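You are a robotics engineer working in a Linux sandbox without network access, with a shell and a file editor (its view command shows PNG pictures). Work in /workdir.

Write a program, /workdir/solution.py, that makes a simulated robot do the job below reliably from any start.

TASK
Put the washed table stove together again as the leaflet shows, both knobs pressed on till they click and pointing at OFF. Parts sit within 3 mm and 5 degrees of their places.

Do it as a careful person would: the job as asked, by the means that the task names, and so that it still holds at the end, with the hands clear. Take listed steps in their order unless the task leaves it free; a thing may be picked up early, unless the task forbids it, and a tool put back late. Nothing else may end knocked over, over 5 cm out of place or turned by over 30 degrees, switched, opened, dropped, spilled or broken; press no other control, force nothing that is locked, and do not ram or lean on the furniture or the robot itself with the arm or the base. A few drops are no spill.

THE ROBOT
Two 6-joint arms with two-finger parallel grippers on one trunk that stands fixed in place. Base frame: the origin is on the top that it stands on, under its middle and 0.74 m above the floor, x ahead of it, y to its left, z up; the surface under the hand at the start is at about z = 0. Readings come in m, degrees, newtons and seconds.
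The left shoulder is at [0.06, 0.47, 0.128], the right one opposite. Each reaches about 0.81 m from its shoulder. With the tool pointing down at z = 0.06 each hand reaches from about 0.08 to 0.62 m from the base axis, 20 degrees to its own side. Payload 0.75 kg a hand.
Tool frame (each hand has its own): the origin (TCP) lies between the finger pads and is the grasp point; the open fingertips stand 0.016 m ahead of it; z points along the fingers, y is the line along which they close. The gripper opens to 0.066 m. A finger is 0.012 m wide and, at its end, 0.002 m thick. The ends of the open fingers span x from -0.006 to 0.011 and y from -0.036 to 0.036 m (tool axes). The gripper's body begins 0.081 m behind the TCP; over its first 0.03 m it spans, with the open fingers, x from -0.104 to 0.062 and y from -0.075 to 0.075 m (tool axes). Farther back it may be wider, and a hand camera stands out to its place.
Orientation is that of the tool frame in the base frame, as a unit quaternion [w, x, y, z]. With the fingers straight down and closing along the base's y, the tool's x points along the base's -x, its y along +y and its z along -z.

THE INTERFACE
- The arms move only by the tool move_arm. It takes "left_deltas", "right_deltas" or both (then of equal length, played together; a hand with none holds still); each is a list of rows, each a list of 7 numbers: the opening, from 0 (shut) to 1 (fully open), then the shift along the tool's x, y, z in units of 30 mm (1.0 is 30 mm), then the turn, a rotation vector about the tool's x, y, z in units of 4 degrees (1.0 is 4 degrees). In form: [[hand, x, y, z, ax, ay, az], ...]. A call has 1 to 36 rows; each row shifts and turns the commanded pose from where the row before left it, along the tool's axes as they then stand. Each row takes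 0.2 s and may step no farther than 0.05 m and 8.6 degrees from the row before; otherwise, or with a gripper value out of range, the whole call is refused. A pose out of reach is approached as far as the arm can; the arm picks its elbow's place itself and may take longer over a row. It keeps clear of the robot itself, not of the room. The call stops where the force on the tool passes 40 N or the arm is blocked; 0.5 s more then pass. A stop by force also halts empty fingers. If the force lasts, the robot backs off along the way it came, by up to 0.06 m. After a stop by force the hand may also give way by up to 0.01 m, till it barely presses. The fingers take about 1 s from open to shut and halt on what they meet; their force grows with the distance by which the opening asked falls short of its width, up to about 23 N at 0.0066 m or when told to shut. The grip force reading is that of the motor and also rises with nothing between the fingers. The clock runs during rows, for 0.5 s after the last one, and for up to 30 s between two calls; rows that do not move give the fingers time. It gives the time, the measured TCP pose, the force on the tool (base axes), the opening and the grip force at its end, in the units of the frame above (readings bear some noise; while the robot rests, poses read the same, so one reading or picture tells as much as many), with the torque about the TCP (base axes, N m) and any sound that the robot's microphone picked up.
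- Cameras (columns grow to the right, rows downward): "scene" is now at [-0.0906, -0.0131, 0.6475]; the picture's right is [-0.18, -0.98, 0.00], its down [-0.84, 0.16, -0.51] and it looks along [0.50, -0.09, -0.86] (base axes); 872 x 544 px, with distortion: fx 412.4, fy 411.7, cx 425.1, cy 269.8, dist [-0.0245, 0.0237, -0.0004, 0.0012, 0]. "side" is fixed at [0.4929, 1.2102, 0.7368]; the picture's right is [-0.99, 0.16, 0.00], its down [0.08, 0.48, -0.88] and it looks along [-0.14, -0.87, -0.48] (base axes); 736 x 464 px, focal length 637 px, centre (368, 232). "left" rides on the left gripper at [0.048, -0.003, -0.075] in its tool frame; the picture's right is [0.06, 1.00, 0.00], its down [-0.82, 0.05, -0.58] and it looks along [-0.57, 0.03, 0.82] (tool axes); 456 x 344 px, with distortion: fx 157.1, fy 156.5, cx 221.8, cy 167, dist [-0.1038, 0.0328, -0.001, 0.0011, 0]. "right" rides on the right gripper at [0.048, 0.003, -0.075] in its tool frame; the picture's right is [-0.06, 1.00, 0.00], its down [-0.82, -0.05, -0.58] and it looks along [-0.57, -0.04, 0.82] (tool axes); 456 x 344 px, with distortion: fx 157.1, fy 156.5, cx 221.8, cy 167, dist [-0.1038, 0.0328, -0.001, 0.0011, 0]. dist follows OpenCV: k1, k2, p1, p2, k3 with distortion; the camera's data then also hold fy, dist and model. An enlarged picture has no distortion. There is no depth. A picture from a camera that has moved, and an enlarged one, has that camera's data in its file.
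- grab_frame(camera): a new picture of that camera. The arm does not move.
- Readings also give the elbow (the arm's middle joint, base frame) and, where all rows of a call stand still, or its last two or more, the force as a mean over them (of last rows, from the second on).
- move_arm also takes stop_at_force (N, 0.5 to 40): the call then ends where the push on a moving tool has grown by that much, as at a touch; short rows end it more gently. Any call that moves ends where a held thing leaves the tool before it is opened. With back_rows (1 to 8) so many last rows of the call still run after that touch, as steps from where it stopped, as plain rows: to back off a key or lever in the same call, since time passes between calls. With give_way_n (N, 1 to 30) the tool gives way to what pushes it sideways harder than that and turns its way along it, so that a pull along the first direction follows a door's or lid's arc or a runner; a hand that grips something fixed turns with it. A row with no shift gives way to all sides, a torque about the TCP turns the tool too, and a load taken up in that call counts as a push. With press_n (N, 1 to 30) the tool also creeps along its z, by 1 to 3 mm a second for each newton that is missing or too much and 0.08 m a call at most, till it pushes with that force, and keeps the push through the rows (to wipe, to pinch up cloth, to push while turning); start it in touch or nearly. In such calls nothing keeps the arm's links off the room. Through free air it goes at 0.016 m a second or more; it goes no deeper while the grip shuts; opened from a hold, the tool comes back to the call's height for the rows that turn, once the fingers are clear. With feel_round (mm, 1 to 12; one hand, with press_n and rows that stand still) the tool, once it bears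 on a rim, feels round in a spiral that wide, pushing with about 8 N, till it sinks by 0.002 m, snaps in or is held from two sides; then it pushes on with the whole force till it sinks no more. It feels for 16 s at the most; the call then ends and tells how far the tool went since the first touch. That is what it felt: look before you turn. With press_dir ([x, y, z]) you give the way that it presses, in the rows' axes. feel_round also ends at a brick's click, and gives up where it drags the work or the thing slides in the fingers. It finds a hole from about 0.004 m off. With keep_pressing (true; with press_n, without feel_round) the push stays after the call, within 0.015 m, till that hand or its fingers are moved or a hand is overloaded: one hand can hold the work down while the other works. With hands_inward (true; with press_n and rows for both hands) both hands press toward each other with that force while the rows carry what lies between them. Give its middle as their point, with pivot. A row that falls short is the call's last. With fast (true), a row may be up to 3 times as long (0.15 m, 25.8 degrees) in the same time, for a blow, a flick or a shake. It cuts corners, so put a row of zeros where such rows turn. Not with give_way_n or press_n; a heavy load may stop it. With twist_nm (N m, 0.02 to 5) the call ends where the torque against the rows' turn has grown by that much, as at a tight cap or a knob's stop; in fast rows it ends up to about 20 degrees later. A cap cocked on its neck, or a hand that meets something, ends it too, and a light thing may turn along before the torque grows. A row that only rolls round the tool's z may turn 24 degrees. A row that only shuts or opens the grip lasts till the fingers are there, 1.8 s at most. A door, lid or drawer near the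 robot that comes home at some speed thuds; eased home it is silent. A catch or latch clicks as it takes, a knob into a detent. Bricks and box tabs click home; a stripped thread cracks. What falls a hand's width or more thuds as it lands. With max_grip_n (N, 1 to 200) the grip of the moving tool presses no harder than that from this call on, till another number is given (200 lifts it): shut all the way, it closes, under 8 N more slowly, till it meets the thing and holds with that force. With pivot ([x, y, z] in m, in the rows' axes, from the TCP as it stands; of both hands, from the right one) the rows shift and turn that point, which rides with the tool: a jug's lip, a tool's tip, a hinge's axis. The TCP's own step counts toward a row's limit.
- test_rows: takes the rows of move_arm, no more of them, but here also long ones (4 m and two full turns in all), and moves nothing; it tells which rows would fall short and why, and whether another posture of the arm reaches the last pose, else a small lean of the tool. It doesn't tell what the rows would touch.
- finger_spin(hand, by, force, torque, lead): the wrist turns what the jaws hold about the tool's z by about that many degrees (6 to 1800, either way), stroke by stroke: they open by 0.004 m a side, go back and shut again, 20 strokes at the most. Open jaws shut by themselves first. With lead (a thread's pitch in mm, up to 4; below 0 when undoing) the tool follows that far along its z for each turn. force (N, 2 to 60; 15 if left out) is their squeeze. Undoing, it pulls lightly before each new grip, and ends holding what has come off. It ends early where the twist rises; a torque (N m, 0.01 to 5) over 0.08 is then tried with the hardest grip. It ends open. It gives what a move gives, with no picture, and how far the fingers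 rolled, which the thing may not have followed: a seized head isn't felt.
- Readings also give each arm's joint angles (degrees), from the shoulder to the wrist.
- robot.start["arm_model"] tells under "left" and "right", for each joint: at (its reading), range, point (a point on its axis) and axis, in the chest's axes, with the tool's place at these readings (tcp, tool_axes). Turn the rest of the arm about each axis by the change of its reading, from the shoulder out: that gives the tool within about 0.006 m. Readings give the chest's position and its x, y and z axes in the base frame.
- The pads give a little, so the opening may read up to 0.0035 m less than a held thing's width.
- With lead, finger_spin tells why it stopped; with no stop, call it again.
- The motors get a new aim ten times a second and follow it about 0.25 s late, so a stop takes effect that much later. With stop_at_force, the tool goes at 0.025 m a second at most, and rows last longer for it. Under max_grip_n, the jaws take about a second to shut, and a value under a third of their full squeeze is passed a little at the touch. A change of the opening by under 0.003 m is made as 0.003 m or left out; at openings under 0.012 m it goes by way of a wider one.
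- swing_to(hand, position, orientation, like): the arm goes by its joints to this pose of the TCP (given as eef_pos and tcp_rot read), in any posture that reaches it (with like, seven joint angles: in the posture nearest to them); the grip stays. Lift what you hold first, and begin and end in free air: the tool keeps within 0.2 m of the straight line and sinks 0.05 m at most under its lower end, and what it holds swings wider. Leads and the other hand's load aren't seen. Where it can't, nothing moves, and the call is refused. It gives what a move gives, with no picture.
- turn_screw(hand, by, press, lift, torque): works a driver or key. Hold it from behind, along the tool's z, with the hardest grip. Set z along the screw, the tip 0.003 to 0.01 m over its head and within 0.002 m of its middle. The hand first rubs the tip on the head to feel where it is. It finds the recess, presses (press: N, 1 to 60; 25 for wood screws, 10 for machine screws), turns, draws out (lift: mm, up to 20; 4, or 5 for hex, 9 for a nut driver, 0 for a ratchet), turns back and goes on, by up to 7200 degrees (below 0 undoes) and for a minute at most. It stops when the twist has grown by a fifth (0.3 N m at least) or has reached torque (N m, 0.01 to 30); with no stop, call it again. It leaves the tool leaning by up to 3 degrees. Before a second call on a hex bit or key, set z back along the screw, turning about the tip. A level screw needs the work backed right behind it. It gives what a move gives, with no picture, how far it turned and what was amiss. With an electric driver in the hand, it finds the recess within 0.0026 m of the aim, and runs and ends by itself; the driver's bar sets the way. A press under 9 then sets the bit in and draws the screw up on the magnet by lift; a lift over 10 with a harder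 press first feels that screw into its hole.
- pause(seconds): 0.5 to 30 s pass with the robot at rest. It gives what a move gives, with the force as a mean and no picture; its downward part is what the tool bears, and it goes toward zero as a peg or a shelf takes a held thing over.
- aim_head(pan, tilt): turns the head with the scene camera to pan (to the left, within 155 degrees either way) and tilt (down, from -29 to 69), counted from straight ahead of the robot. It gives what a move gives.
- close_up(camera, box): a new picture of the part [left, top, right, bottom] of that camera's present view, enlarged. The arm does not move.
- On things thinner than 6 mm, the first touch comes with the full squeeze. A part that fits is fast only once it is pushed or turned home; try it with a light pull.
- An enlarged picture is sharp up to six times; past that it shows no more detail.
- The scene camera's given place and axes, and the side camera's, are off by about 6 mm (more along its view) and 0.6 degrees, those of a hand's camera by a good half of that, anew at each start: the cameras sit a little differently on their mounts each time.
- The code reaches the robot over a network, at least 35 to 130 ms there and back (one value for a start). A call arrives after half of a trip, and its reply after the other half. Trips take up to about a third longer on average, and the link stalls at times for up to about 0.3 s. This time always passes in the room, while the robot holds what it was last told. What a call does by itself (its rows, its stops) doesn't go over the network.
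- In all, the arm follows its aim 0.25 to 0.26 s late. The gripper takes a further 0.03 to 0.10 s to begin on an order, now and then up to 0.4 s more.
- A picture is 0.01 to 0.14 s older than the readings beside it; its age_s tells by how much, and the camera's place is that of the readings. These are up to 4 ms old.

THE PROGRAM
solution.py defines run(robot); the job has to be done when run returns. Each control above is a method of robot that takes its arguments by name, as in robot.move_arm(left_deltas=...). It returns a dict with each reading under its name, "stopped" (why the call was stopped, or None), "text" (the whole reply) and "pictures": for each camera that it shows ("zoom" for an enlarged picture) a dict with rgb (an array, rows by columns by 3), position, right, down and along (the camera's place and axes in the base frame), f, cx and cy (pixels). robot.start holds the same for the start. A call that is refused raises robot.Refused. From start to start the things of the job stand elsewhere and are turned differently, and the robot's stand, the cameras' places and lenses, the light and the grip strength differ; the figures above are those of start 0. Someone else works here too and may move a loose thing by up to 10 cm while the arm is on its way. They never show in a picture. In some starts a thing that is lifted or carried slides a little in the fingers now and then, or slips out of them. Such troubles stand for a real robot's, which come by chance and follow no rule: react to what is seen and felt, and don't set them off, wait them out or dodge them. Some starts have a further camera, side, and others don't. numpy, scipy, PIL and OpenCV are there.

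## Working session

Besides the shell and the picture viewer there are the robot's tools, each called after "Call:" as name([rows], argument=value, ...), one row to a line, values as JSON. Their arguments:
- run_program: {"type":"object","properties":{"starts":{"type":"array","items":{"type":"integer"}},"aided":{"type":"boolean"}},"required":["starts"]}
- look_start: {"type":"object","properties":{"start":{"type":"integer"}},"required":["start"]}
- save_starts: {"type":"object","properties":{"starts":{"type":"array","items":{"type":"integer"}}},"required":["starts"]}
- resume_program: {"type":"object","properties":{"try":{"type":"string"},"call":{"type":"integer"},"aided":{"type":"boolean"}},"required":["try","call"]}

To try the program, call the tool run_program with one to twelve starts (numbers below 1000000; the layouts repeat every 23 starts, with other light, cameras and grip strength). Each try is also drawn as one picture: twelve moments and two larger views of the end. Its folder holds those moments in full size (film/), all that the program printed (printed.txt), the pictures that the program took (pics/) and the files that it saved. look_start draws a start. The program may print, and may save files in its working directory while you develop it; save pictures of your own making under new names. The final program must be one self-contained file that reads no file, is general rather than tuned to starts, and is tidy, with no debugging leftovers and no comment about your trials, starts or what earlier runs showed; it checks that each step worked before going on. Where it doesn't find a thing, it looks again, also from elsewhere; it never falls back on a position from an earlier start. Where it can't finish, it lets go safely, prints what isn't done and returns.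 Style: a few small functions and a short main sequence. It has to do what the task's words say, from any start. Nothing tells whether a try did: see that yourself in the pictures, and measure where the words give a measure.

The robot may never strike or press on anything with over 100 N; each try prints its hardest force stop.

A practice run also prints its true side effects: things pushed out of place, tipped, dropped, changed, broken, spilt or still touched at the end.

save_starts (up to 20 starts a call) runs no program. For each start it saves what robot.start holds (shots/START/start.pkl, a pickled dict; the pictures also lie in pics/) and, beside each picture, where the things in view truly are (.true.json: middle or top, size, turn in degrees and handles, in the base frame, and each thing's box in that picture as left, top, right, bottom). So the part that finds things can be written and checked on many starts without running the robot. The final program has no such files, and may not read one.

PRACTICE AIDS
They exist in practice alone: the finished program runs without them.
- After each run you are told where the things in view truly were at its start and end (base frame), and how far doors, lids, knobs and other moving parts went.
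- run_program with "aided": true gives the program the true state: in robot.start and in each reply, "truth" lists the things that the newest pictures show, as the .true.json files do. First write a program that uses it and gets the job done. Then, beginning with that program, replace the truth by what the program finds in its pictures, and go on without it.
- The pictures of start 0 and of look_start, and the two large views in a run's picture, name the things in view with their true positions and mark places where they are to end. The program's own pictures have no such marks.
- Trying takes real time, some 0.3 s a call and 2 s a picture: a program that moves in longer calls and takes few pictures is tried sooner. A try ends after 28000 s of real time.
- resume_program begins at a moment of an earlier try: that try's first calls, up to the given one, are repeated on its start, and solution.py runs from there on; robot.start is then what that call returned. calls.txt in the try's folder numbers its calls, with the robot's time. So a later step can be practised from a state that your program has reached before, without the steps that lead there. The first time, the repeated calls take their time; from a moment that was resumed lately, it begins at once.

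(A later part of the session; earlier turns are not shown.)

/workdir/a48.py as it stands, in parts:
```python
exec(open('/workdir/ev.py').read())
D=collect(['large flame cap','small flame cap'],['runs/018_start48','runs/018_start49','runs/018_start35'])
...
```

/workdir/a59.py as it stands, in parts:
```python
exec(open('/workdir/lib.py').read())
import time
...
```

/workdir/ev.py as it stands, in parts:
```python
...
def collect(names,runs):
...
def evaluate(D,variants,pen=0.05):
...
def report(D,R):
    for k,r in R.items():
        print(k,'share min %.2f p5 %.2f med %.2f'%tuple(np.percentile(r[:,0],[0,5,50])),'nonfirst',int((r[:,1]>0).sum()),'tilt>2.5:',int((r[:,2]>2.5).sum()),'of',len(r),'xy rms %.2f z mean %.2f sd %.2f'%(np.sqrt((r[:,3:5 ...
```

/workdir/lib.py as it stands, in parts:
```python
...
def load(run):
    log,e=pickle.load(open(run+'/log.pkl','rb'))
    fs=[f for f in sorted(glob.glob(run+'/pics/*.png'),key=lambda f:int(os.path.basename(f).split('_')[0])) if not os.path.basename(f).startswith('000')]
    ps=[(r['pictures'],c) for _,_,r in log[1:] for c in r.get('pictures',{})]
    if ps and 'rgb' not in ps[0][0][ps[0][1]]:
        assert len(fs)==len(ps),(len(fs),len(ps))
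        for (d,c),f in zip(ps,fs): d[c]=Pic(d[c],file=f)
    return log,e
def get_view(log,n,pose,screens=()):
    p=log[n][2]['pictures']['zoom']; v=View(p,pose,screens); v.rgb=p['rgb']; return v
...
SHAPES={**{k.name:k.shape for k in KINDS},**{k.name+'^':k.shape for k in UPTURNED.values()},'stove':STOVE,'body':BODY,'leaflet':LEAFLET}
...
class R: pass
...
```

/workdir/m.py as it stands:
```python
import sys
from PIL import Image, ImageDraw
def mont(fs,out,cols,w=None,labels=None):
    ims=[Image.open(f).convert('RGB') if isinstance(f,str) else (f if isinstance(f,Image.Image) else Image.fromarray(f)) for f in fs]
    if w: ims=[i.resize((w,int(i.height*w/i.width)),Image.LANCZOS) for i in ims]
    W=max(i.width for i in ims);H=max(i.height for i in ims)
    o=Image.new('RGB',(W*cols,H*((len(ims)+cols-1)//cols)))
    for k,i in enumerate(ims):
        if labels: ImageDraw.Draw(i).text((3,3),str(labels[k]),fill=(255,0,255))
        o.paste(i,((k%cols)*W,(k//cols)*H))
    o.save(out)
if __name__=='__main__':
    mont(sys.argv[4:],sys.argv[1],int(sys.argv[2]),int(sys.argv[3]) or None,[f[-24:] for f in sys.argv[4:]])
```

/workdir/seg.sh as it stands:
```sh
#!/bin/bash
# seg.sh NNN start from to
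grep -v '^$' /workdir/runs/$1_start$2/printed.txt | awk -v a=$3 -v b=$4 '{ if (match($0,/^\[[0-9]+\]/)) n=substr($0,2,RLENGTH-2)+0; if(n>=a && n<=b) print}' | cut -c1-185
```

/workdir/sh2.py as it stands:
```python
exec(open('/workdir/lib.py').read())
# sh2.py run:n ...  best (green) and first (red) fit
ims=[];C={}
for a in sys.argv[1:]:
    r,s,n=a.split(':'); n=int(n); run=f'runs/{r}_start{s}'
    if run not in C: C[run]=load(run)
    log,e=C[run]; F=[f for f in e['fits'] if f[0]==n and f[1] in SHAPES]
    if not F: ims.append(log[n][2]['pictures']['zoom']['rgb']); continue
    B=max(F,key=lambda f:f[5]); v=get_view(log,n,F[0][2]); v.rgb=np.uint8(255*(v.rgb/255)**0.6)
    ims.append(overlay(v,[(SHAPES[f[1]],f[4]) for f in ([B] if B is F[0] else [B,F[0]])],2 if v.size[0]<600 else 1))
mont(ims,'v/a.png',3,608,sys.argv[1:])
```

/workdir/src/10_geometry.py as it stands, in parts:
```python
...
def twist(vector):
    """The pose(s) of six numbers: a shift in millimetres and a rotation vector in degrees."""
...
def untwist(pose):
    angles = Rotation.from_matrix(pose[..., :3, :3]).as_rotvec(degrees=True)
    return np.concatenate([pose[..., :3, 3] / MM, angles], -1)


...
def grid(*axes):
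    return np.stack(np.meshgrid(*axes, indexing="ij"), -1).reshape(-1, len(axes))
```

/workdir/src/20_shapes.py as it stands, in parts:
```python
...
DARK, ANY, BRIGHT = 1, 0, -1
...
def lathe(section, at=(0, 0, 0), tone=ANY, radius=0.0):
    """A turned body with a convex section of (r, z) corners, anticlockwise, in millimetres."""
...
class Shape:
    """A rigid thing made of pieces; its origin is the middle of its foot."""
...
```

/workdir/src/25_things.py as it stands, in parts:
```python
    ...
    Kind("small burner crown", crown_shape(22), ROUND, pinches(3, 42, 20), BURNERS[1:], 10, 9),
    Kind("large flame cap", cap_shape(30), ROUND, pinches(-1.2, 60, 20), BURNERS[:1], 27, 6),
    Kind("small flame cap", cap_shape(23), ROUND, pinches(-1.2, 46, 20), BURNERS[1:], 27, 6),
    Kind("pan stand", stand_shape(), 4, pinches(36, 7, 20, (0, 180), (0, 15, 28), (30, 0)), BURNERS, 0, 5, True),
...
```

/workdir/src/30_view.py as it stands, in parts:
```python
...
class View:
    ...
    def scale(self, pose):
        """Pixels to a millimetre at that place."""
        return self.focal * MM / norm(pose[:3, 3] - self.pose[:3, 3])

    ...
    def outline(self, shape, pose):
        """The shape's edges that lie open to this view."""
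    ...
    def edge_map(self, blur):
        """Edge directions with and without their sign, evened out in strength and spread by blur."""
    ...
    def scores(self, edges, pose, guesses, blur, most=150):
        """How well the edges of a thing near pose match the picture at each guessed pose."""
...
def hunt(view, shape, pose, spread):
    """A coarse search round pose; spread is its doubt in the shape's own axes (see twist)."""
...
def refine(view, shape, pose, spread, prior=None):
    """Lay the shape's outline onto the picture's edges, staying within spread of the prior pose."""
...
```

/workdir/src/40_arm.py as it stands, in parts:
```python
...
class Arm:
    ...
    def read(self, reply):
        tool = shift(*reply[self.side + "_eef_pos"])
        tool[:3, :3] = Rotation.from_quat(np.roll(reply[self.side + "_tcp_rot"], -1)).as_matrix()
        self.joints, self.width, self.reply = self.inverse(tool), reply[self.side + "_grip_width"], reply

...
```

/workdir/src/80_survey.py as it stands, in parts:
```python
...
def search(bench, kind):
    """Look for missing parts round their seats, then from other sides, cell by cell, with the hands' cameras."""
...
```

View /workdir/v/a.png

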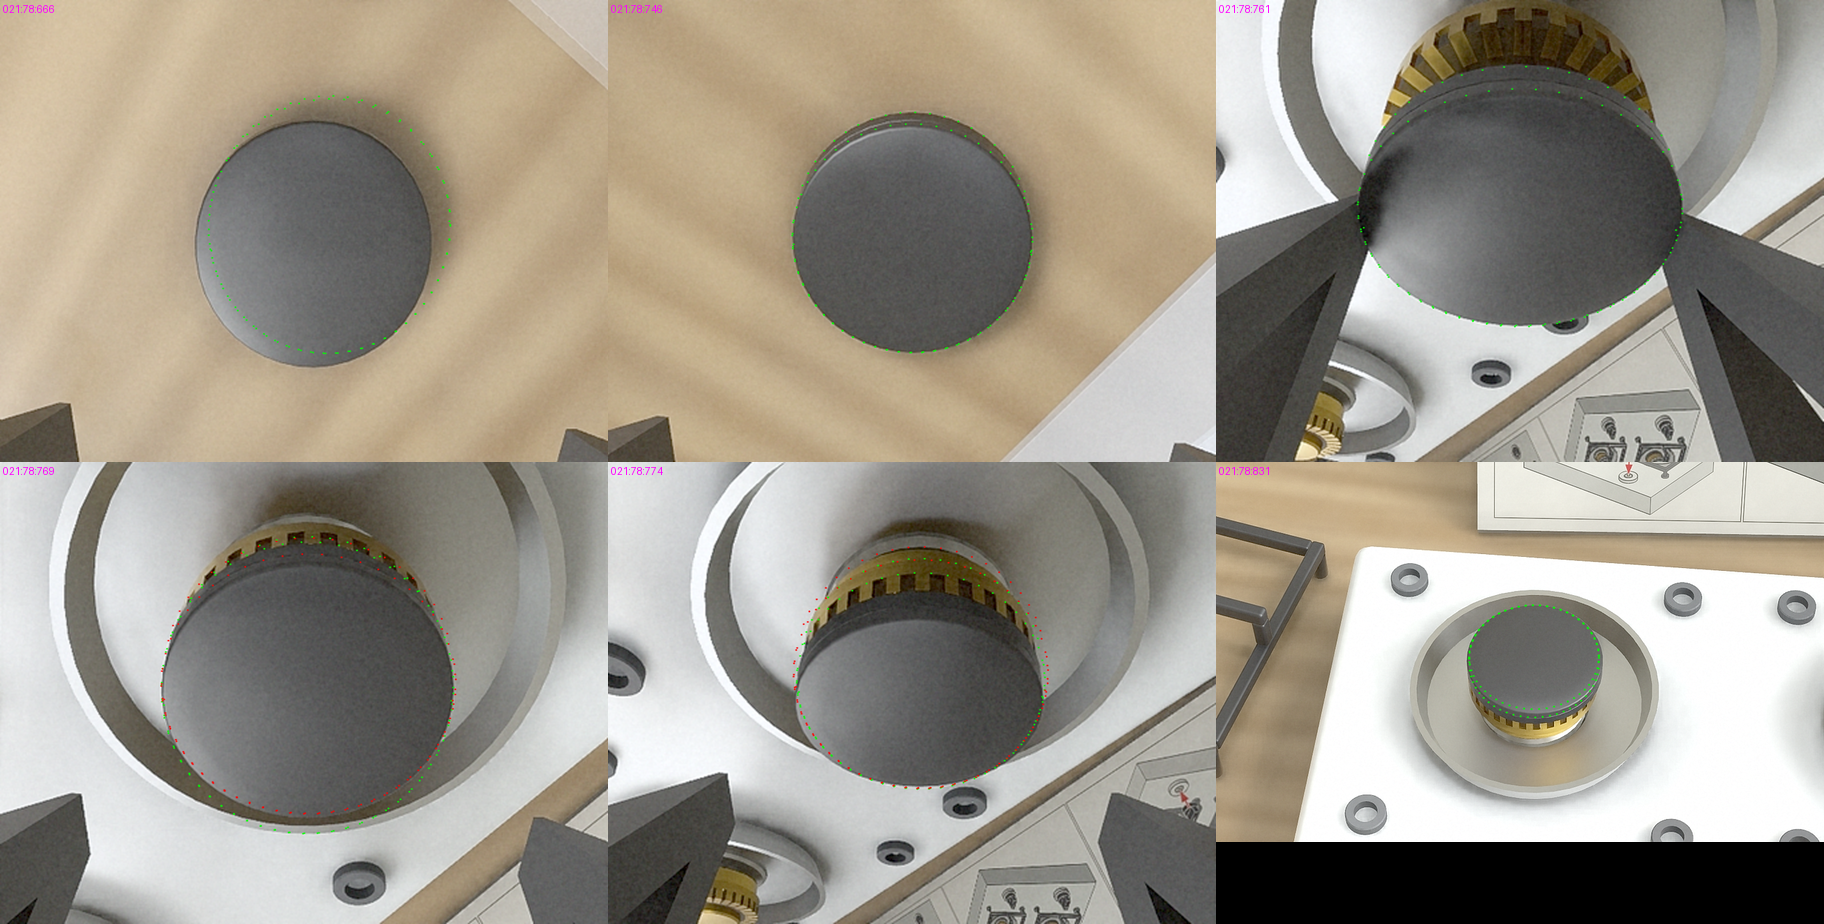

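```bash
cd /workdir && cat > a60.py <<'E'
exec(open('/workdir/lib.py').read())
log,e=load('runs/021_start78')
ims=[]
for n in (666,769,774):
    F=[f for f in e['fits'] if f[0]==n]
    v=get_view(log,n,F[0][2]); shape=SHAPES[F[0][1]]
    for f in F:
        _,_,_,pose,mp,share,count,spread=f
        h=hunt(v,shape,pose,spread); r=refine(v,shape,h,spread,pose)
        print(n,spread,'hunt',untwist(inv(pose)@h),'ref',untwist(inv(pose)@r.pose),f'{r.share:.2f}',share, 'scale',v.scale(pose))
    pose=F[0][3]; edges=v.outline(shape,pose); print(len(edges[0]),edges[3].mean())
    G=grid(np.arange(-8,8.1,1),np.arange(-8,8.1,1),[0],[0],[0],[0])
    for blur in (6,3,1.5,1):
        s=v.scores(edges,pose,pose@twist(G),blur); k=s.argmax(); r=refine(v,shape,pose@twist(G[k]),F[0][7]); print(blur,G[k][:2],s.max(),f'{r.share:.2f}',untwist(inv(pose)@r.pose))
    m=v.edge_map(1.5); ims+= [v.rgb,np.dstack([m[...,0],m[...,1],m[...,0]*0+128])]
mont(ims,'v/a.png',2,600,[0]*6)
E
python3 a60.py
```

```text
666 (3, 3, 1, 0.5, 0.5, 4) hunt [ 3.4  4.6  3.1 -1.0 -0.6 -1.9] ref [ 3.6  4.5  1.1 -0.1 -0.0  2.2] 0.34 0.34513274336283184 scale 2.6712118912631655
666 (10, 10, 1.5, 1, 1, 12) hunt [ 3.5  4.1  3.6 -3.5 -1.0  3.0] ref [ 3.4  4.5  2.9 -0.3  0.0  9.8] 0.40 0.3274336283185841 scale 2.6712118912631655
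113 1.0
6 [ 4.0  3.0] 70.75493926148455 0.36 [ 4.0  3.6  1.3 -0.1 -0.0  0.8]
3 [ 4.0  4.0] 65.20412326604456 0.28 [ 4.2  4.4  1.1  0.0  0.0 -1.4]
1.5 [ 2.0 -2.0] 61.79577338901826 0.87 [ 2.5 -1.9  1.0 -0.3 -0.0  0.0]
1 [ 3.0 -2.0] 65.92551432724476 0.86 [ 2.5 -1.9  1.0 -0.4 -0.0  0.1]
769 (0.7, 0.7, 0.5, 0.5, 0.5, 2) hunt [-0.1  0.1 -0.6  1.9  1.0  0.4] ref [ 0.2  0.2  0.3  0.4 -0.3 -0.1] 0.28 0.2743362831858407 scale 3.3313562494805278
769 (2, 2, 1, 0.5, 0.5, 2) hunt [ 2.9  1.4  2.4  0.2 -1.1 -2.3] ref [ 2.9  1.7  1.6  0.2 -0.1 -0.5] 0.34 0.35398230088495575 scale 3.3313562494805278
769 (4, 4, 3, 4, 4, 6) hunt [  0.8   0.2   1.8   9.6 -13.0  -3.7] ref [  1.3   0.5   1.3   5.2 -16.9  -6.3] 0.38 0.4731182795698925 scale 3.3313562494805278
113 1.0
6 [ 3.0  8.0] 37.08543696588444 0.22 [ 2.9  7.8  0.1  0.2 -0.1 -0.0]
3 [ 3.0  8.0] 37.428166573851875 0.22 [ 2.9  7.8  0.1  0.2 -0.1 -0.0]
1.5 [-1.0  0.0] 36.696407177698745 0.27 [-0.0 -0.0  0.5  0.3 -0.2 -0.9]
1 [ 0.0  0.0] 39.32938165549454 0.31 [ 0.7  0.3  0.3  0.2 -0.1  0.4]
774 (3, 3, 1, 0.5, 0.5, 4) hunt [-3.0 -0.5 -3.2 -0.3  1.5  3.1] ref [-3.1 -0.6 -1.5 -0.1  0.2 -0.4] 0.35 0.336283185840708 scale 2.845507290194982
774 (10, 10, 1.5, 1, 1, 12) hunt [-3.1 -0.4 -3.7 -0.8  2.9  9.0] ref [-2.8 -0.2 -3.8 -0.5  1.9 12.0] 0.38 0.36036036036036034 scale 2.845507290194982
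113 1.0
6 [-5.0 -1.0] 47.09309149847311 0.24 [-5.1 -0.6 -1.9 -0.3  0.2  0.0]
3 [-7.0 -1.0] 44.67602049219436 0.34 [-6.1 -0.8 -1.9 -0.2  0.2  0.0]
1.5 [-6.0 -2.0] 45.31618752662889 0.28 [-5.7 -1.6 -1.2 -0.2  0.4  0.0]
1 [-6.0 -2.0] 46.37423870043351 0.28 [-5.7 -1.6 -1.2 -0.2  0.4  0.0]
```

View /workdir/v/a.png

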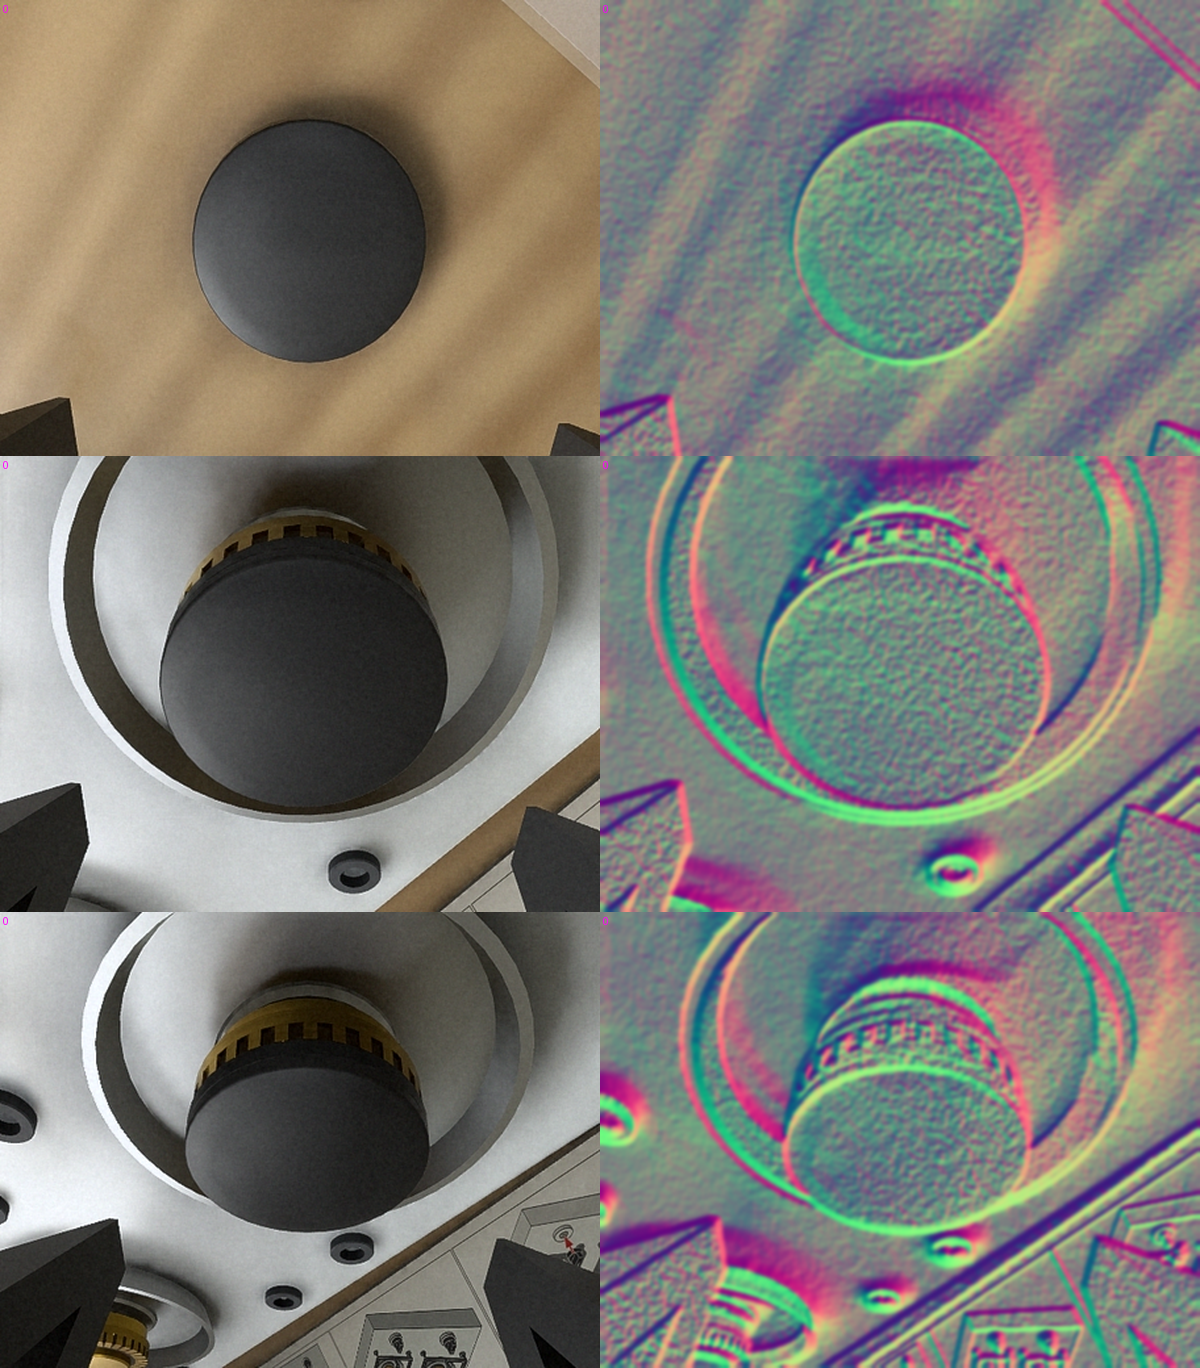

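```bash
cd /workdir && cat ev.py; ls runs | sed 's/_.*//' | uniq -c | tr '\n' ' '; du -sh runs; df -h /workdir | tail -1; python3 - <<'E'
import pickle
log,e=pickle.load(open('/workdir/runs/021_start78/log.pkl','rb'))
print(log[666][0],log[666][1],log[666][2].keys()); print(log[666][2].get('truth')[:1]); print(log[665][2].keys())
print(log[479][1], log[479][2]['text'][:900])
E
```

```text
exec(open('/workdir/lib.py').read())
def collect(names,runs):
    D=[]
    for run in runs:
        if not os.path.exists(run+'/log.pkl'): continue
        log,e=load(run); ks=sorted(e['states'])
        if len(ks)<2: continue
        st=e['states'][ks[1]]
        for n in sorted({f[0] for f in e['fits'] if f[1] in names}):
            side=log[n][1].get('camera')
            if side not in('left','right'): continue
            F=[f for f in e['fits'] if f[0]==n and f[1] in names]
            if len(F)<2: continue
            w=[r[side+'_grip_width'] for _,_,r in log[:n] if side+'_grip_width' in r][-1]
            tool=F[0][2]@inv(st['arms'][side=='right']['mount'])
            T=[t for t in log[n][2].get('truth') or [] if t['name']==F[0][1]]
            if not T: continue
            t=min(T,key=lambda t:norm(t['centre'][:2]-F[0][3][:2,3]))
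            if norm(t['centre'][:2]-F[0][3][:2,3])>0.015 or t['tilt']>90: continue
            D.append(dict(run=run,n=n,name=F[0][1],pic=log[n][2]['pictures']['zoom'],cam=F[0][2],tool=tool,w=w,t=t,G=[(f[3],f[7]) for f in F]))
    return D
def evaluate(D,variants,pen=0.05):
    R={k:[] for k in variants}
    for d in D:
        v=View(d['pic'],d['cam'],[(fingers(d['w']),d['tool'])])
        for k,shapes in variants.items():
            ms=[fit(v,shapes[d['name']],p,s) for p,s in d['G']]
            i=np.argmax([m.share-pen*min(j,2.5) for j,m in enumerate(ms)]); m=ms[i]
            c=carry(m.pose,np.array([[0,0,d['t']['size'][2]/2]]))[0]
            R[k].append([m.share,i,abs(tilt(m.pose)-d['t']['tilt']),*((c-d['t']['centre'])*1000),*(m.pose[:3,3]*1000)])
    return {k:np.array(r) for k,r in R.items()}
def report(D,R):
    for k,r in R.items():
        print(k,'share min %.2f p5 %.2f med %.2f'%tuple(np.percentile(r[:,0],[0,5,50])),'nonfirst',int((r[:,1]>0).sum()),'tilt>2.5:',int((r[:,2]>2.5).sum()),'of',len(r),'xy rms %.2f z mean %.2f sd %.2f'%(np.sqrt((r[:,3:5]**2).sum(1).mean()),r[:,5].mean(),r[:,5].std()),[(D[i]['run'][5:8]+D[i]['run'][14:],D[i]['n'],round(r[i,2])) for i in np.flatnonzero(r[:,2]>2.5)][:8])
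      1 002       1 003       2 004       1 005       1 006       2 007       1 008       1 009       1 010      12 011       8 012       2 013       6 014       4 015      12 016       1 017      12 018       8 019      12 020       6 021 6.8G	runs
/dev/vda        252G  9.1G   73G  12% /
close_up {'camera': 'left', 'box': [161, 60, 281, 150]} dict_keys(['stopped', 'text', '3.59 times; it has an f, cx and cy of its own', 'truth', 'pictures'])
[{'name': 'table stove', 'centre': [0.308, -0.04, 0.04], 'size': [0.38, 0.278, 0.08], 'yaw': -90.0, 'tilt': 0, 'foot_top_z': [0.0, 0.08]}]
dict_keys(['stopped', 'text', 'time', 'left_eef_pos', 'left_tcp_rot', 'left_ft_force', 'left_mean force', 'left_torque', 'left_grip_width', 'left_gripper_force', 'left_joint angles', 'left_elbow', 'right_eef_pos', 'right_tcp_rot', 'right_ft_force', 'right_mean force', 'right_torque', 'right_grip_width', 'right_gripper_force', 'right_joint angles', 'right_elbow', "left joints allow a turn about the tool's z of", 'chest position', 'chest axes', 'head pan, tilt', 'stops so far', 'truth', 'pictures'])
{'left_deltas': [[0.0, 0.21344758351779766, 0.0020836218191553715, 0.0027617614539584188, 0.0971062688273189, -0.05293365465061221, -0.2282481169893816], [0.0, 0.2912368957517784, 0.004908376031329449, 0.1047539950573791, -0.01868382720853603, -0.006332924210546167, 0.016744632855810536], [0.0, 0.2913296858463437, 0.004376852940063403, 0.10468983316529457, -0.018652893854653102, -0.006296618700640637, 0.01674195892801282], [0.0, 0.2914162189831188, 0.0038440537212631556, 0.10462571733196684, -0.018621393185225803, -0.006262456523395666, 0.01674040291066294], [0.0, 0.29149637416130064, 0.0033101001384404824, 0.10456142916832241, -0.018589378882725598, -0.006230387715426643, 0.01673999496851179], [0.0, 0.2915700470132135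, 0.0027751309320214745, 0.10449673911013442, -0.01855690649672598, -0.00620036951984025, 0.016740759107037134], [0.0, 0.2916371536574619, 0.002239300747667224, 0.10443140886038371, -0.018524033620395362, -0.006172364779118714, 0.016742712560560032], [0.0, 0.29169763411899574, 0.0017027786164483527, 0.10436519411464913, -0.018490819827303696, -0.006146340429120276, 0.016745865292687727], [0.0, 0.29175145522646745, 0.0011657460208661097, 0.10429784751539624, -0.018457326400528527, -0.006122266109388539, 0.016750219627199317], [0.0, 0.291798612907553, 0.0006283945939031255, 0.1042291217694243, -0.01842361588723547, -0.006100112903229923, 0.01675577002413801], [0.0, 4.625929269271486e-16, -2.7755575615628914e-15, 0.0, -4.0524400904785753e-16, 3.866769618899191e-16, -3.7471550692088925e-16], [0.0, 4.625929269271486e-16, -2.7755575615628914e-15, 0.0, -4.0524400904785753e-16, 3.866769618899191e-16, -3.7471550692088925e-16]]} time: 756.4
left_eef_pos: [0.3397, 0.4441, 0.107]
left_tcp_rot: [0.288, 0.704, 0.41, -0.503]
left_ft_force: [1.4, 1.0, 4.3]
left_torque: [1.04, -0.52, 0.05]
left_grip_width: 0.0575
left_gripper_force: 32.7
left_joint angles: [-20.2, 24.5, 0.0, 108.3, 39.5, 108.0, -150.0]
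left_elbow: [0.2281, 0.532, 0.376]
right_eef_pos: [0.2976, -0.4069, 0.3629]
right_tcp_rot: [0.029, 0.039, 0.999, 0.015]
right_ft_force: [3.6, 0.0, 5.6]
right_torque: [-0.03, 0.29, 0.02]
right_grip_width: 0.0618
right_gripper_force: 0.1
right_joint angles: [14.3, -18.1, 0.0, 82.3, 0.7, 112.3, 19.0]
right_elbow: [0.025, -0.479, 0.4319]
left joints allow a turn about the tool's z of: [20.0, -320.0]
chest position: [0.0, 0.0001, 0.128]
chest axes: [[1.0, 0.0, 0.0001], [0.0, 1.0, 0.0002], [-0.0001, -0.0002, 1.0]]
head pan, tilt: [-4.9, 35.7]
stops so far: 1, the hardest at 50 N
stopped in row 10 (left hand): the force on the 
```

```bash
cd /workdir && cat > a61.py <<'E'
exec(open('/workdir/ev.py').read())
import time
names=['large flame cap','small flame cap']
runs=sorted(glob.glob('runs/01[5-8]*')+glob.glob('runs/02[01]*'))
D=collect(names,runs); print(len(D))
def cap(r,a,b): return Shape(lathe([(0,0),(r,0),(r,7.6),(r/2,9.4),(0,10)],tone=a,radius=1),lathe([(0,5),(r-0.1,7),(0,7.1)],tone=b))
V={k:{names[0]:cap(30,*t),names[1]:cap(23,*t)} for k,t in dict(DD=(DARK,DARK),DA=(DARK,ANY),AA=(ANY,ANY),DB=(DARK,BRIGHT)).items()}
for d in D: d['G']=d['G'][:3]
t=time.time(); R=evaluate(D,V); print(time.time()-t)
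pickle.dump((D,R),open('caps.pkl','wb'))
report(D,R)
for k,r in R.items():
    for n in (2,3):
        m=np.array([len(d['G'])==n for d in D]); print(k,n,np.percentile(r[m,0],[0,1,5,25,50]).round(2).tolist())
E
timeout 560 python3 a61.py
```

```text
544
167.11213731765747
DD share min 0.29 p5 0.64 med 0.89 nonfirst 23 tilt>2.5: 12 of 544 xy rms 1.99 z mean 0.66 sd 0.76 [('01633', 290, 18), ('01633', 294, 24), ('01835', 322, 4), ('01848', 682, 3), ('01848', 695, 4), ('01848', 706, 3), ('01848', 710, 4), ('01849', 395, 3)]
DA share min 0.37 p5 0.69 med 0.89 nonfirst 24 tilt>2.5: 12 of 544 xy rms 1.98 z mean 0.63 sd 0.73 [('01633', 290, 18), ('01633', 294, 24), ('01848', 682, 3), ('01848', 695, 4), ('01848', 703, 3), ('01848', 706, 3), ('01848', 710, 4), ('01849', 395, 3)]
AA share min 0.49 p5 0.80 med 0.92 nonfirst 24 tilt>2.5: 10 of 544 xy rms 1.99 z mean 0.62 sd 0.74 [('01633', 290, 18), ('01633', 294, 24), ('01848', 695, 4), ('01848', 703, 3), ('01848', 706, 3), ('01848', 710, 4), ('01849', 395, 3), ('01849', 399, 3)]
DB share min 0.05 p5 0.34 med 0.48 nonfirst 56 tilt>2.5: 24 of 544 xy rms 2.08 z mean 0.27 sd 0.94 [('01530', 288, 4), ('01633', 290, 23), ('01633', 294, 24), ('01642', 300, 3), ('01835', 262, 5), ('01835', 266, 6), ('01835', 322, 4), ('01836', 298, 4)]
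DD 2 [0.35, 0.6, 0.74, 0.86, 0.93]
DD 3 [0.29, 0.45, 0.59, 0.78, 0.84]
DA 2 [0.37, 0.68, 0.77, 0.87, 0.93]
DA 3 [0.5, 0.58, 0.65, 0.79, 0.86]
AA 2 [0.49, 0.78, 0.83, 0.89, 0.93]
AA 3 [0.59, 0.69, 0.77, 0.86, 0.9]
DB 2 [0.05, 0.33, 0.44, 0.48, 0.5]
DB 3 [0.18, 0.26, 0.31, 0.42, 0.46]
```

```bash
cd /workdir && cat > a62.py <<'E'
import re,glob,collections,numpy as np
S=collections.defaultdict(list)
for f in sorted(glob.glob('runs/018*/printed.txt')+glob.glob('runs/02[01]*/printed.txt')):
    for l in open(f):
        m=re.match(r'\[(\d+)\]\s+(approach|hold|rest) (.*?) ([\d\./\*]+) \[',l)
        if m:
            sh=m.group(4).split('/'); b=[float(s[:-1]) for s in sh if s.endswith('*')]
            e=re.search(r'err \[([^\]]*)\]',l); err=np.abs(np.array(e.group(1).split(),float)).max() if e else 99
            if err<8: S[m.group(3).replace('large ','').replace('small ',''),m.group(2)].append((b[0] if b else -max(float(s) for s in sh),f[5:8]+':'+f.split('start')[1][:2]+':'+m.group(1)))
        m=re.match(r'\[(\d+)\]\s+see (.*?) ([\d\.]+) \d+ at.*err \[([^\]]*)\] tilt [\d\.]+/(\d+)',l)
        if m:
            err=np.abs(np.array(m.group(4).split(),float)).max(); ok=err<5 and (('^' in m.group(2))==(int(m.group(5))>90))
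            if ok or err>15: S[m.group(2),'see' if ok else 'FALSE'].append((float(m.group(3))*(1 if ok else -1),f[5:8]+':'+f.split('start')[1][:2]+':'+m.group(1)))
for k in sorted(S):
    v=sorted(S[k]); print(k,len(v),'med %.2f'%v[len(v)//2][0],v[:5])
E
python3 a62.py
```

```text
('burner crown', 'approach') 132 med 0.73 [(0.45, '018:35:193'), (0.47, '020:61:195'), (0.49, '020:58:195'), (0.49, '020:61:193'), (0.52, '018:46:239')]
('burner crown', 'hold') 177 med 0.66 [(-0.38, '018:51:304'), (-0.32, '018:51:197'), (0.34, '021:74:447'), (0.34, '021:75:420'), (0.34, '021:75:423')]
('burner crown', 'rest') 57 med 0.78 [(0.6, '021:75:436'), (0.61, '020:61:217'), (0.63, '021:73:463'), (0.63, '021:76:551'), (0.64, '020:64:217')]
('drip dish', 'FALSE') 100 med -0.24 [(-0.45, '020:59:64'), (-0.39, '018:46:68'), (-0.39, '021:76:204'), (-0.39, '021:76:324'), (-0.38, '018:34:186')]
('drip dish', 'approach') 129 med 0.86 [(0.68, '018:37:353'), (0.68, '018:37:504'), (0.7, '018:48:239'), (0.71, '018:51:127'), (0.72, '018:51:129')]
('drip dish', 'hold') 176 med 0.77 [(0.57, '018:48:252'), (0.6, '018:48:248'), (0.64, '020:61:139'), (0.65, '020:59:173'), (0.66, '018:38:135')]
('drip dish', 'rest') 58 med 0.74 [(0.62, '018:37:528'), (0.67, '018:48:263'), (0.69, '018:36:153'), (0.69, '018:46:202'), (0.69, '018:47:188')]
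('drip dish', 'see') 98 med 0.77 [(0.69, '018:48:327'), (0.69, '018:49:62'), (0.69, '021:78:201'), (0.69, '021:78:60'), (0.7, '018:49:187')]
('flame cap', 'approach') 167 med 0.93 [(-0.36, '021:78:774'), (-0.35, '021:78:666'), (0.64, '018:48:697'), (0.7, '021:77:131'), (0.72, '021:75:470')]
('flame cap', 'hold') 191 med 0.84 [(0.41, '021:74:605'), (0.43, '018:51:476'), (0.48, '018:35:266'), (0.51, '021:77:579'), (0.54, '020:58:262')]
('flame cap', 'rest') 56 med 0.88 [(0.47, '021:78:769'), (0.58, '021:77:591'), (0.61, '020:62:278'), (0.64, '018:51:484'), (0.64, '021:74:630')]
('knob bezel', 'FALSE') 168 med -0.36 [(-0.85, '020:65:486'), (-0.59, '018:34:624'), (-0.55, '020:60:613'), (-0.53, '020:60:517'), (-0.53, '020:60:789')]
('knob bezel', 'approach') 80 med 0.87 [(0.63, '018:36:359'), (0.67, '020:58:395'), (0.74, '018:35:450'), (0.75, '020:59:394'), (0.76, '018:36:393')]
('knob bezel', 'hold') 120 med 0.79 [(0.65, '020:58:406'), (0.65, '020:59:405'), (0.66, '020:64:414'), (0.68, '018:36:402'), (0.68, '018:51:624')]
('knob bezel', 'rest') 40 med 0.78 [(0.59, '020:58:422'), (0.65, '018:35:477'), (0.71, '020:72:452'), (0.72, '018:37:858'), (0.73, '018:47:392')]
('knob bezel', 'see') 168 med 0.82 [(0.66, '021:74:368'), (0.68, '018:39:100'), (0.69, '018:37:336'), (0.69, '018:50:96'), (0.69, '021:74:588')]
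('large burner crown', 'FALSE') 110 med -0.25 [(-0.38, '020:60:88'), (-0.38, '020:63:88'), (-0.36, '018:37:211'), (-0.36, '018:51:370'), (-0.36, '018:51:78')]
('large burner crown', 'see') 55 med 0.63 [(0.57, '020:69:86'), (0.58, '018:34:78'), (0.58, '020:72:82'), (0.59, '018:34:198'), (0.59, '018:46:80')]
('large flame cap', 'FALSE') 173 med -0.23 [(-0.58, '020:60:949'), (-0.55, '020:60:499'), (-0.54, '021:78:831'), (-0.54, '021:78:913'), (-0.5, '020:60:411')]
('large flame cap', 'see') 62 med 0.83 [(0.23, '021:78:933'), (0.8, '020:58:76'), (0.8, '020:61:76'), (0.8, '020:65:285'), (0.8, '020:70:80')]
('large flame cap^', 'FALSE') 79 med -0.19 [(-0.34, '021:77:218'), (-0.33, '021:76:218'), (-0.33, '021:78:313'), (-0.32, '021:77:78'), (-0.32, '021:78:217')]
('large flame cap^', 'see') 12 med 0.94 [(0.86, '021:73:342'), (0.88, '021:73:220'), (0.93, '021:76:336'), (0.93, '021:76:492'), (0.93, '021:77:216')]
('pan stand', 'FALSE') 45 med -0.25 [(-0.33, '018:47:60'), (-0.33, '020:70:60'), (-0.29, '018:39:60'), (-0.29, '021:73:695'), (-0.27, '018:37:187')]
('pan stand', 'approach') 90 med 0.88 [(0.77, '020:64:345'), (0.79, '018:38:305'), (0.8, '020:69:342'), (0.82, '018:46:352'), (0.82, '020:61:309')]
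('pan stand', 'hold') 132 med 0.81 [(0.62, '020:62:354'), (0.64, '018:34:674'), (0.65, '018:37:814'), (0.65, '018:37:818'), (0.65, '018:46:365')]
('pan stand', 'rest') 42 med 0.79 [(0.67, '018:37:826'), (0.71, '018:34:686'), (0.71, '018:51:568'), (0.71, '020:62:362'), (0.72, '018:46:373')]
('pan stand', 'see') 167 med 0.80 [(0.68, '020:65:273'), (0.69, '020:65:472'), (0.69, '020:65:58'), (0.71, '018:38:58'), (0.71, '020:59:58')]
('small burner crown', 'FALSE') 128 med -0.28 [(-1.0, '020:60:509'), (-1.0, '020:60:691'), (-1.0, '020:60:779'), (-1.0, '020:60:867'), (-1.0, '020:60:961')]
('small burner crown', 'see') 64 med 0.74 [(0.66, '018:34:369'), (0.66, '020:61:94'), (0.68, '018:46:86'), (0.69, '018:49:82'), (0.7, '018:38:82')]
('small flame cap', 'FALSE') 185 med -0.39 [(-0.77, '021:78:921'), (-0.7, '020:60:503'), (-0.7, '021:78:653'), (-0.68, '020:60:955'), (-0.68, '021:78:733')]
('small flame cap', 'see') 74 med 0.83 [(0.77, '021:76:790'), (0.8, '020:61:88'), (0.8, '020:71:316'), (0.8, '021:73:705'), (0.8, '021:74:90')]
('small flame cap^', 'FALSE') 85 med -0.27 [(-0.47, '021:74:580'), (-0.47, '021:74:712'), (-0.38, '021:74:236'), (-0.36, '021:74:94'), (-0.35, '021:73:236')]
('small flame cap^', 'see') 7 med 0.95 [(0.89, '021:74:356'), (0.93, '021:74:584'), (0.95, '021:73:356'), (0.95, '021:76:668'), (0.98, '021:73:583')]
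('stove knob', 'FALSE') 192 med -0.26 [(-0.93, '018:47:76'), (-0.53, '018:36:604'), (-0.52, '018:36:504'), (-0.52, '020:71:306'), (-0.5, '020:70:410')]
('stove knob', 'approach') 90 med 0.90 [(0.43, '020:69:432'), (0.75, '018:46:476'), (0.76, '018:38:460'), (0.79, '018:37:929'), (0.81, '020:69:444')]
('stove knob', 'hold') 123 med 0.77 [(0.41, '018:37:942'), (0.59, '018:51:699'), (0.59, '020:58:442'), (0.6, '020:62:480'), (0.63, '018:46:457')]
('stove knob', 'rest') 39 med 0.73 [(0.57, '020:69:525'), (0.61, '020:70:542'), (0.62, '018:37:922'), (0.63, '018:47:511'), (0.65, '020:69:469')]
('stove knob', 'see') 181 med 0.92 [(0.59, '021:74:706'), (0.6, '018:51:70'), (0.6, '021:73:214'), (0.61, '018:37:310'), (0.61, '018:51:362')]
```

```bash
cd /workdir && for x in 78:921 78:653 74:580; do ./seg.sh 021 ${x%:*} ${x#*:} ${x#*:}; done; ./seg.sh 021 74 447 447; ./seg.sh 021 75 420 423; ./seg.sh 021 74 605 605; ./seg.sh 021 74 706 706; python3 sh2.py 021:78:921 021:78:653 021:74:580 021:74:447 021:75:420 021:75:423 021:74:605 021:74:706 020:69:432
```

```text
[921]   see small flame cap 0.77 45 at [ 339 -134   60] err [-218.5  280.5   60.0] tilt 0.0/0
[921]   see small flame cap^ 0.32 17 at [ 342 -135   60] err [-216.0  279.9   60.2] tilt 0.0/0
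[653]   see small flame cap 0.70 41 at [ 340 -134   60] err [-218.3  280.5   59.7] tilt 0.0/0
[653]   see small flame cap^ 0.00 0 at [ 344 -136   60] err [-214.0  279.0   60.0] tilt 0.0/0
[580]   see small flame cap 0.56 33 at [188 -94  60] err [-127.3  488.6   60.1] tilt 0.0/180
[580]   see small flame cap^ 0.47 25 at [187 -94  60] err [-128.2  488.9   59.9] tilt 0.0/180
[447]   hold large burner crown 0.34*/0.32/0.36/0.30/0.39/0.32/0.25 [-1.9  0.3  2.4  0.6 -1.3 -0.3] at [ 447  151   24] err [ 0.5 -1.5 -1.8] tilt 1.3/0 
[420]   hold large burner crown 0.34*/0.31/0.30/0.23/0.23/0.36/0.24 [-1.2 -0.2  3.6 -0.4 -1.1  0.2] at [ 154  190   23] err [ 5.1  3.0 -3.2] tilt 1.2/0 
[423]   hold large burner crown 0.34*/0.31/0.31/0.21/0.28/0.30/0.26 [-0.0  0.0  0.0 -0.1 -0.1  0.0] at [ 292 -253  121] err [ 2.1  1.4 -3.0] tilt 0.4/2 
[605]   hold large flame cap 0.28/0.29/0.37/0.30/0.41*/0.40/0.25 [-1.4  0.1 -2.0  0.4 -7.9 -0.2] at [ 235  164   28] err [-1.3  1.3  1.8] tilt 8.5/1 
[706]   see stove knob 0.59 77 at [ 491 -416    0] err [-0.3  1.1 -0.1] tilt 0.1/0 yaw 129.0
```

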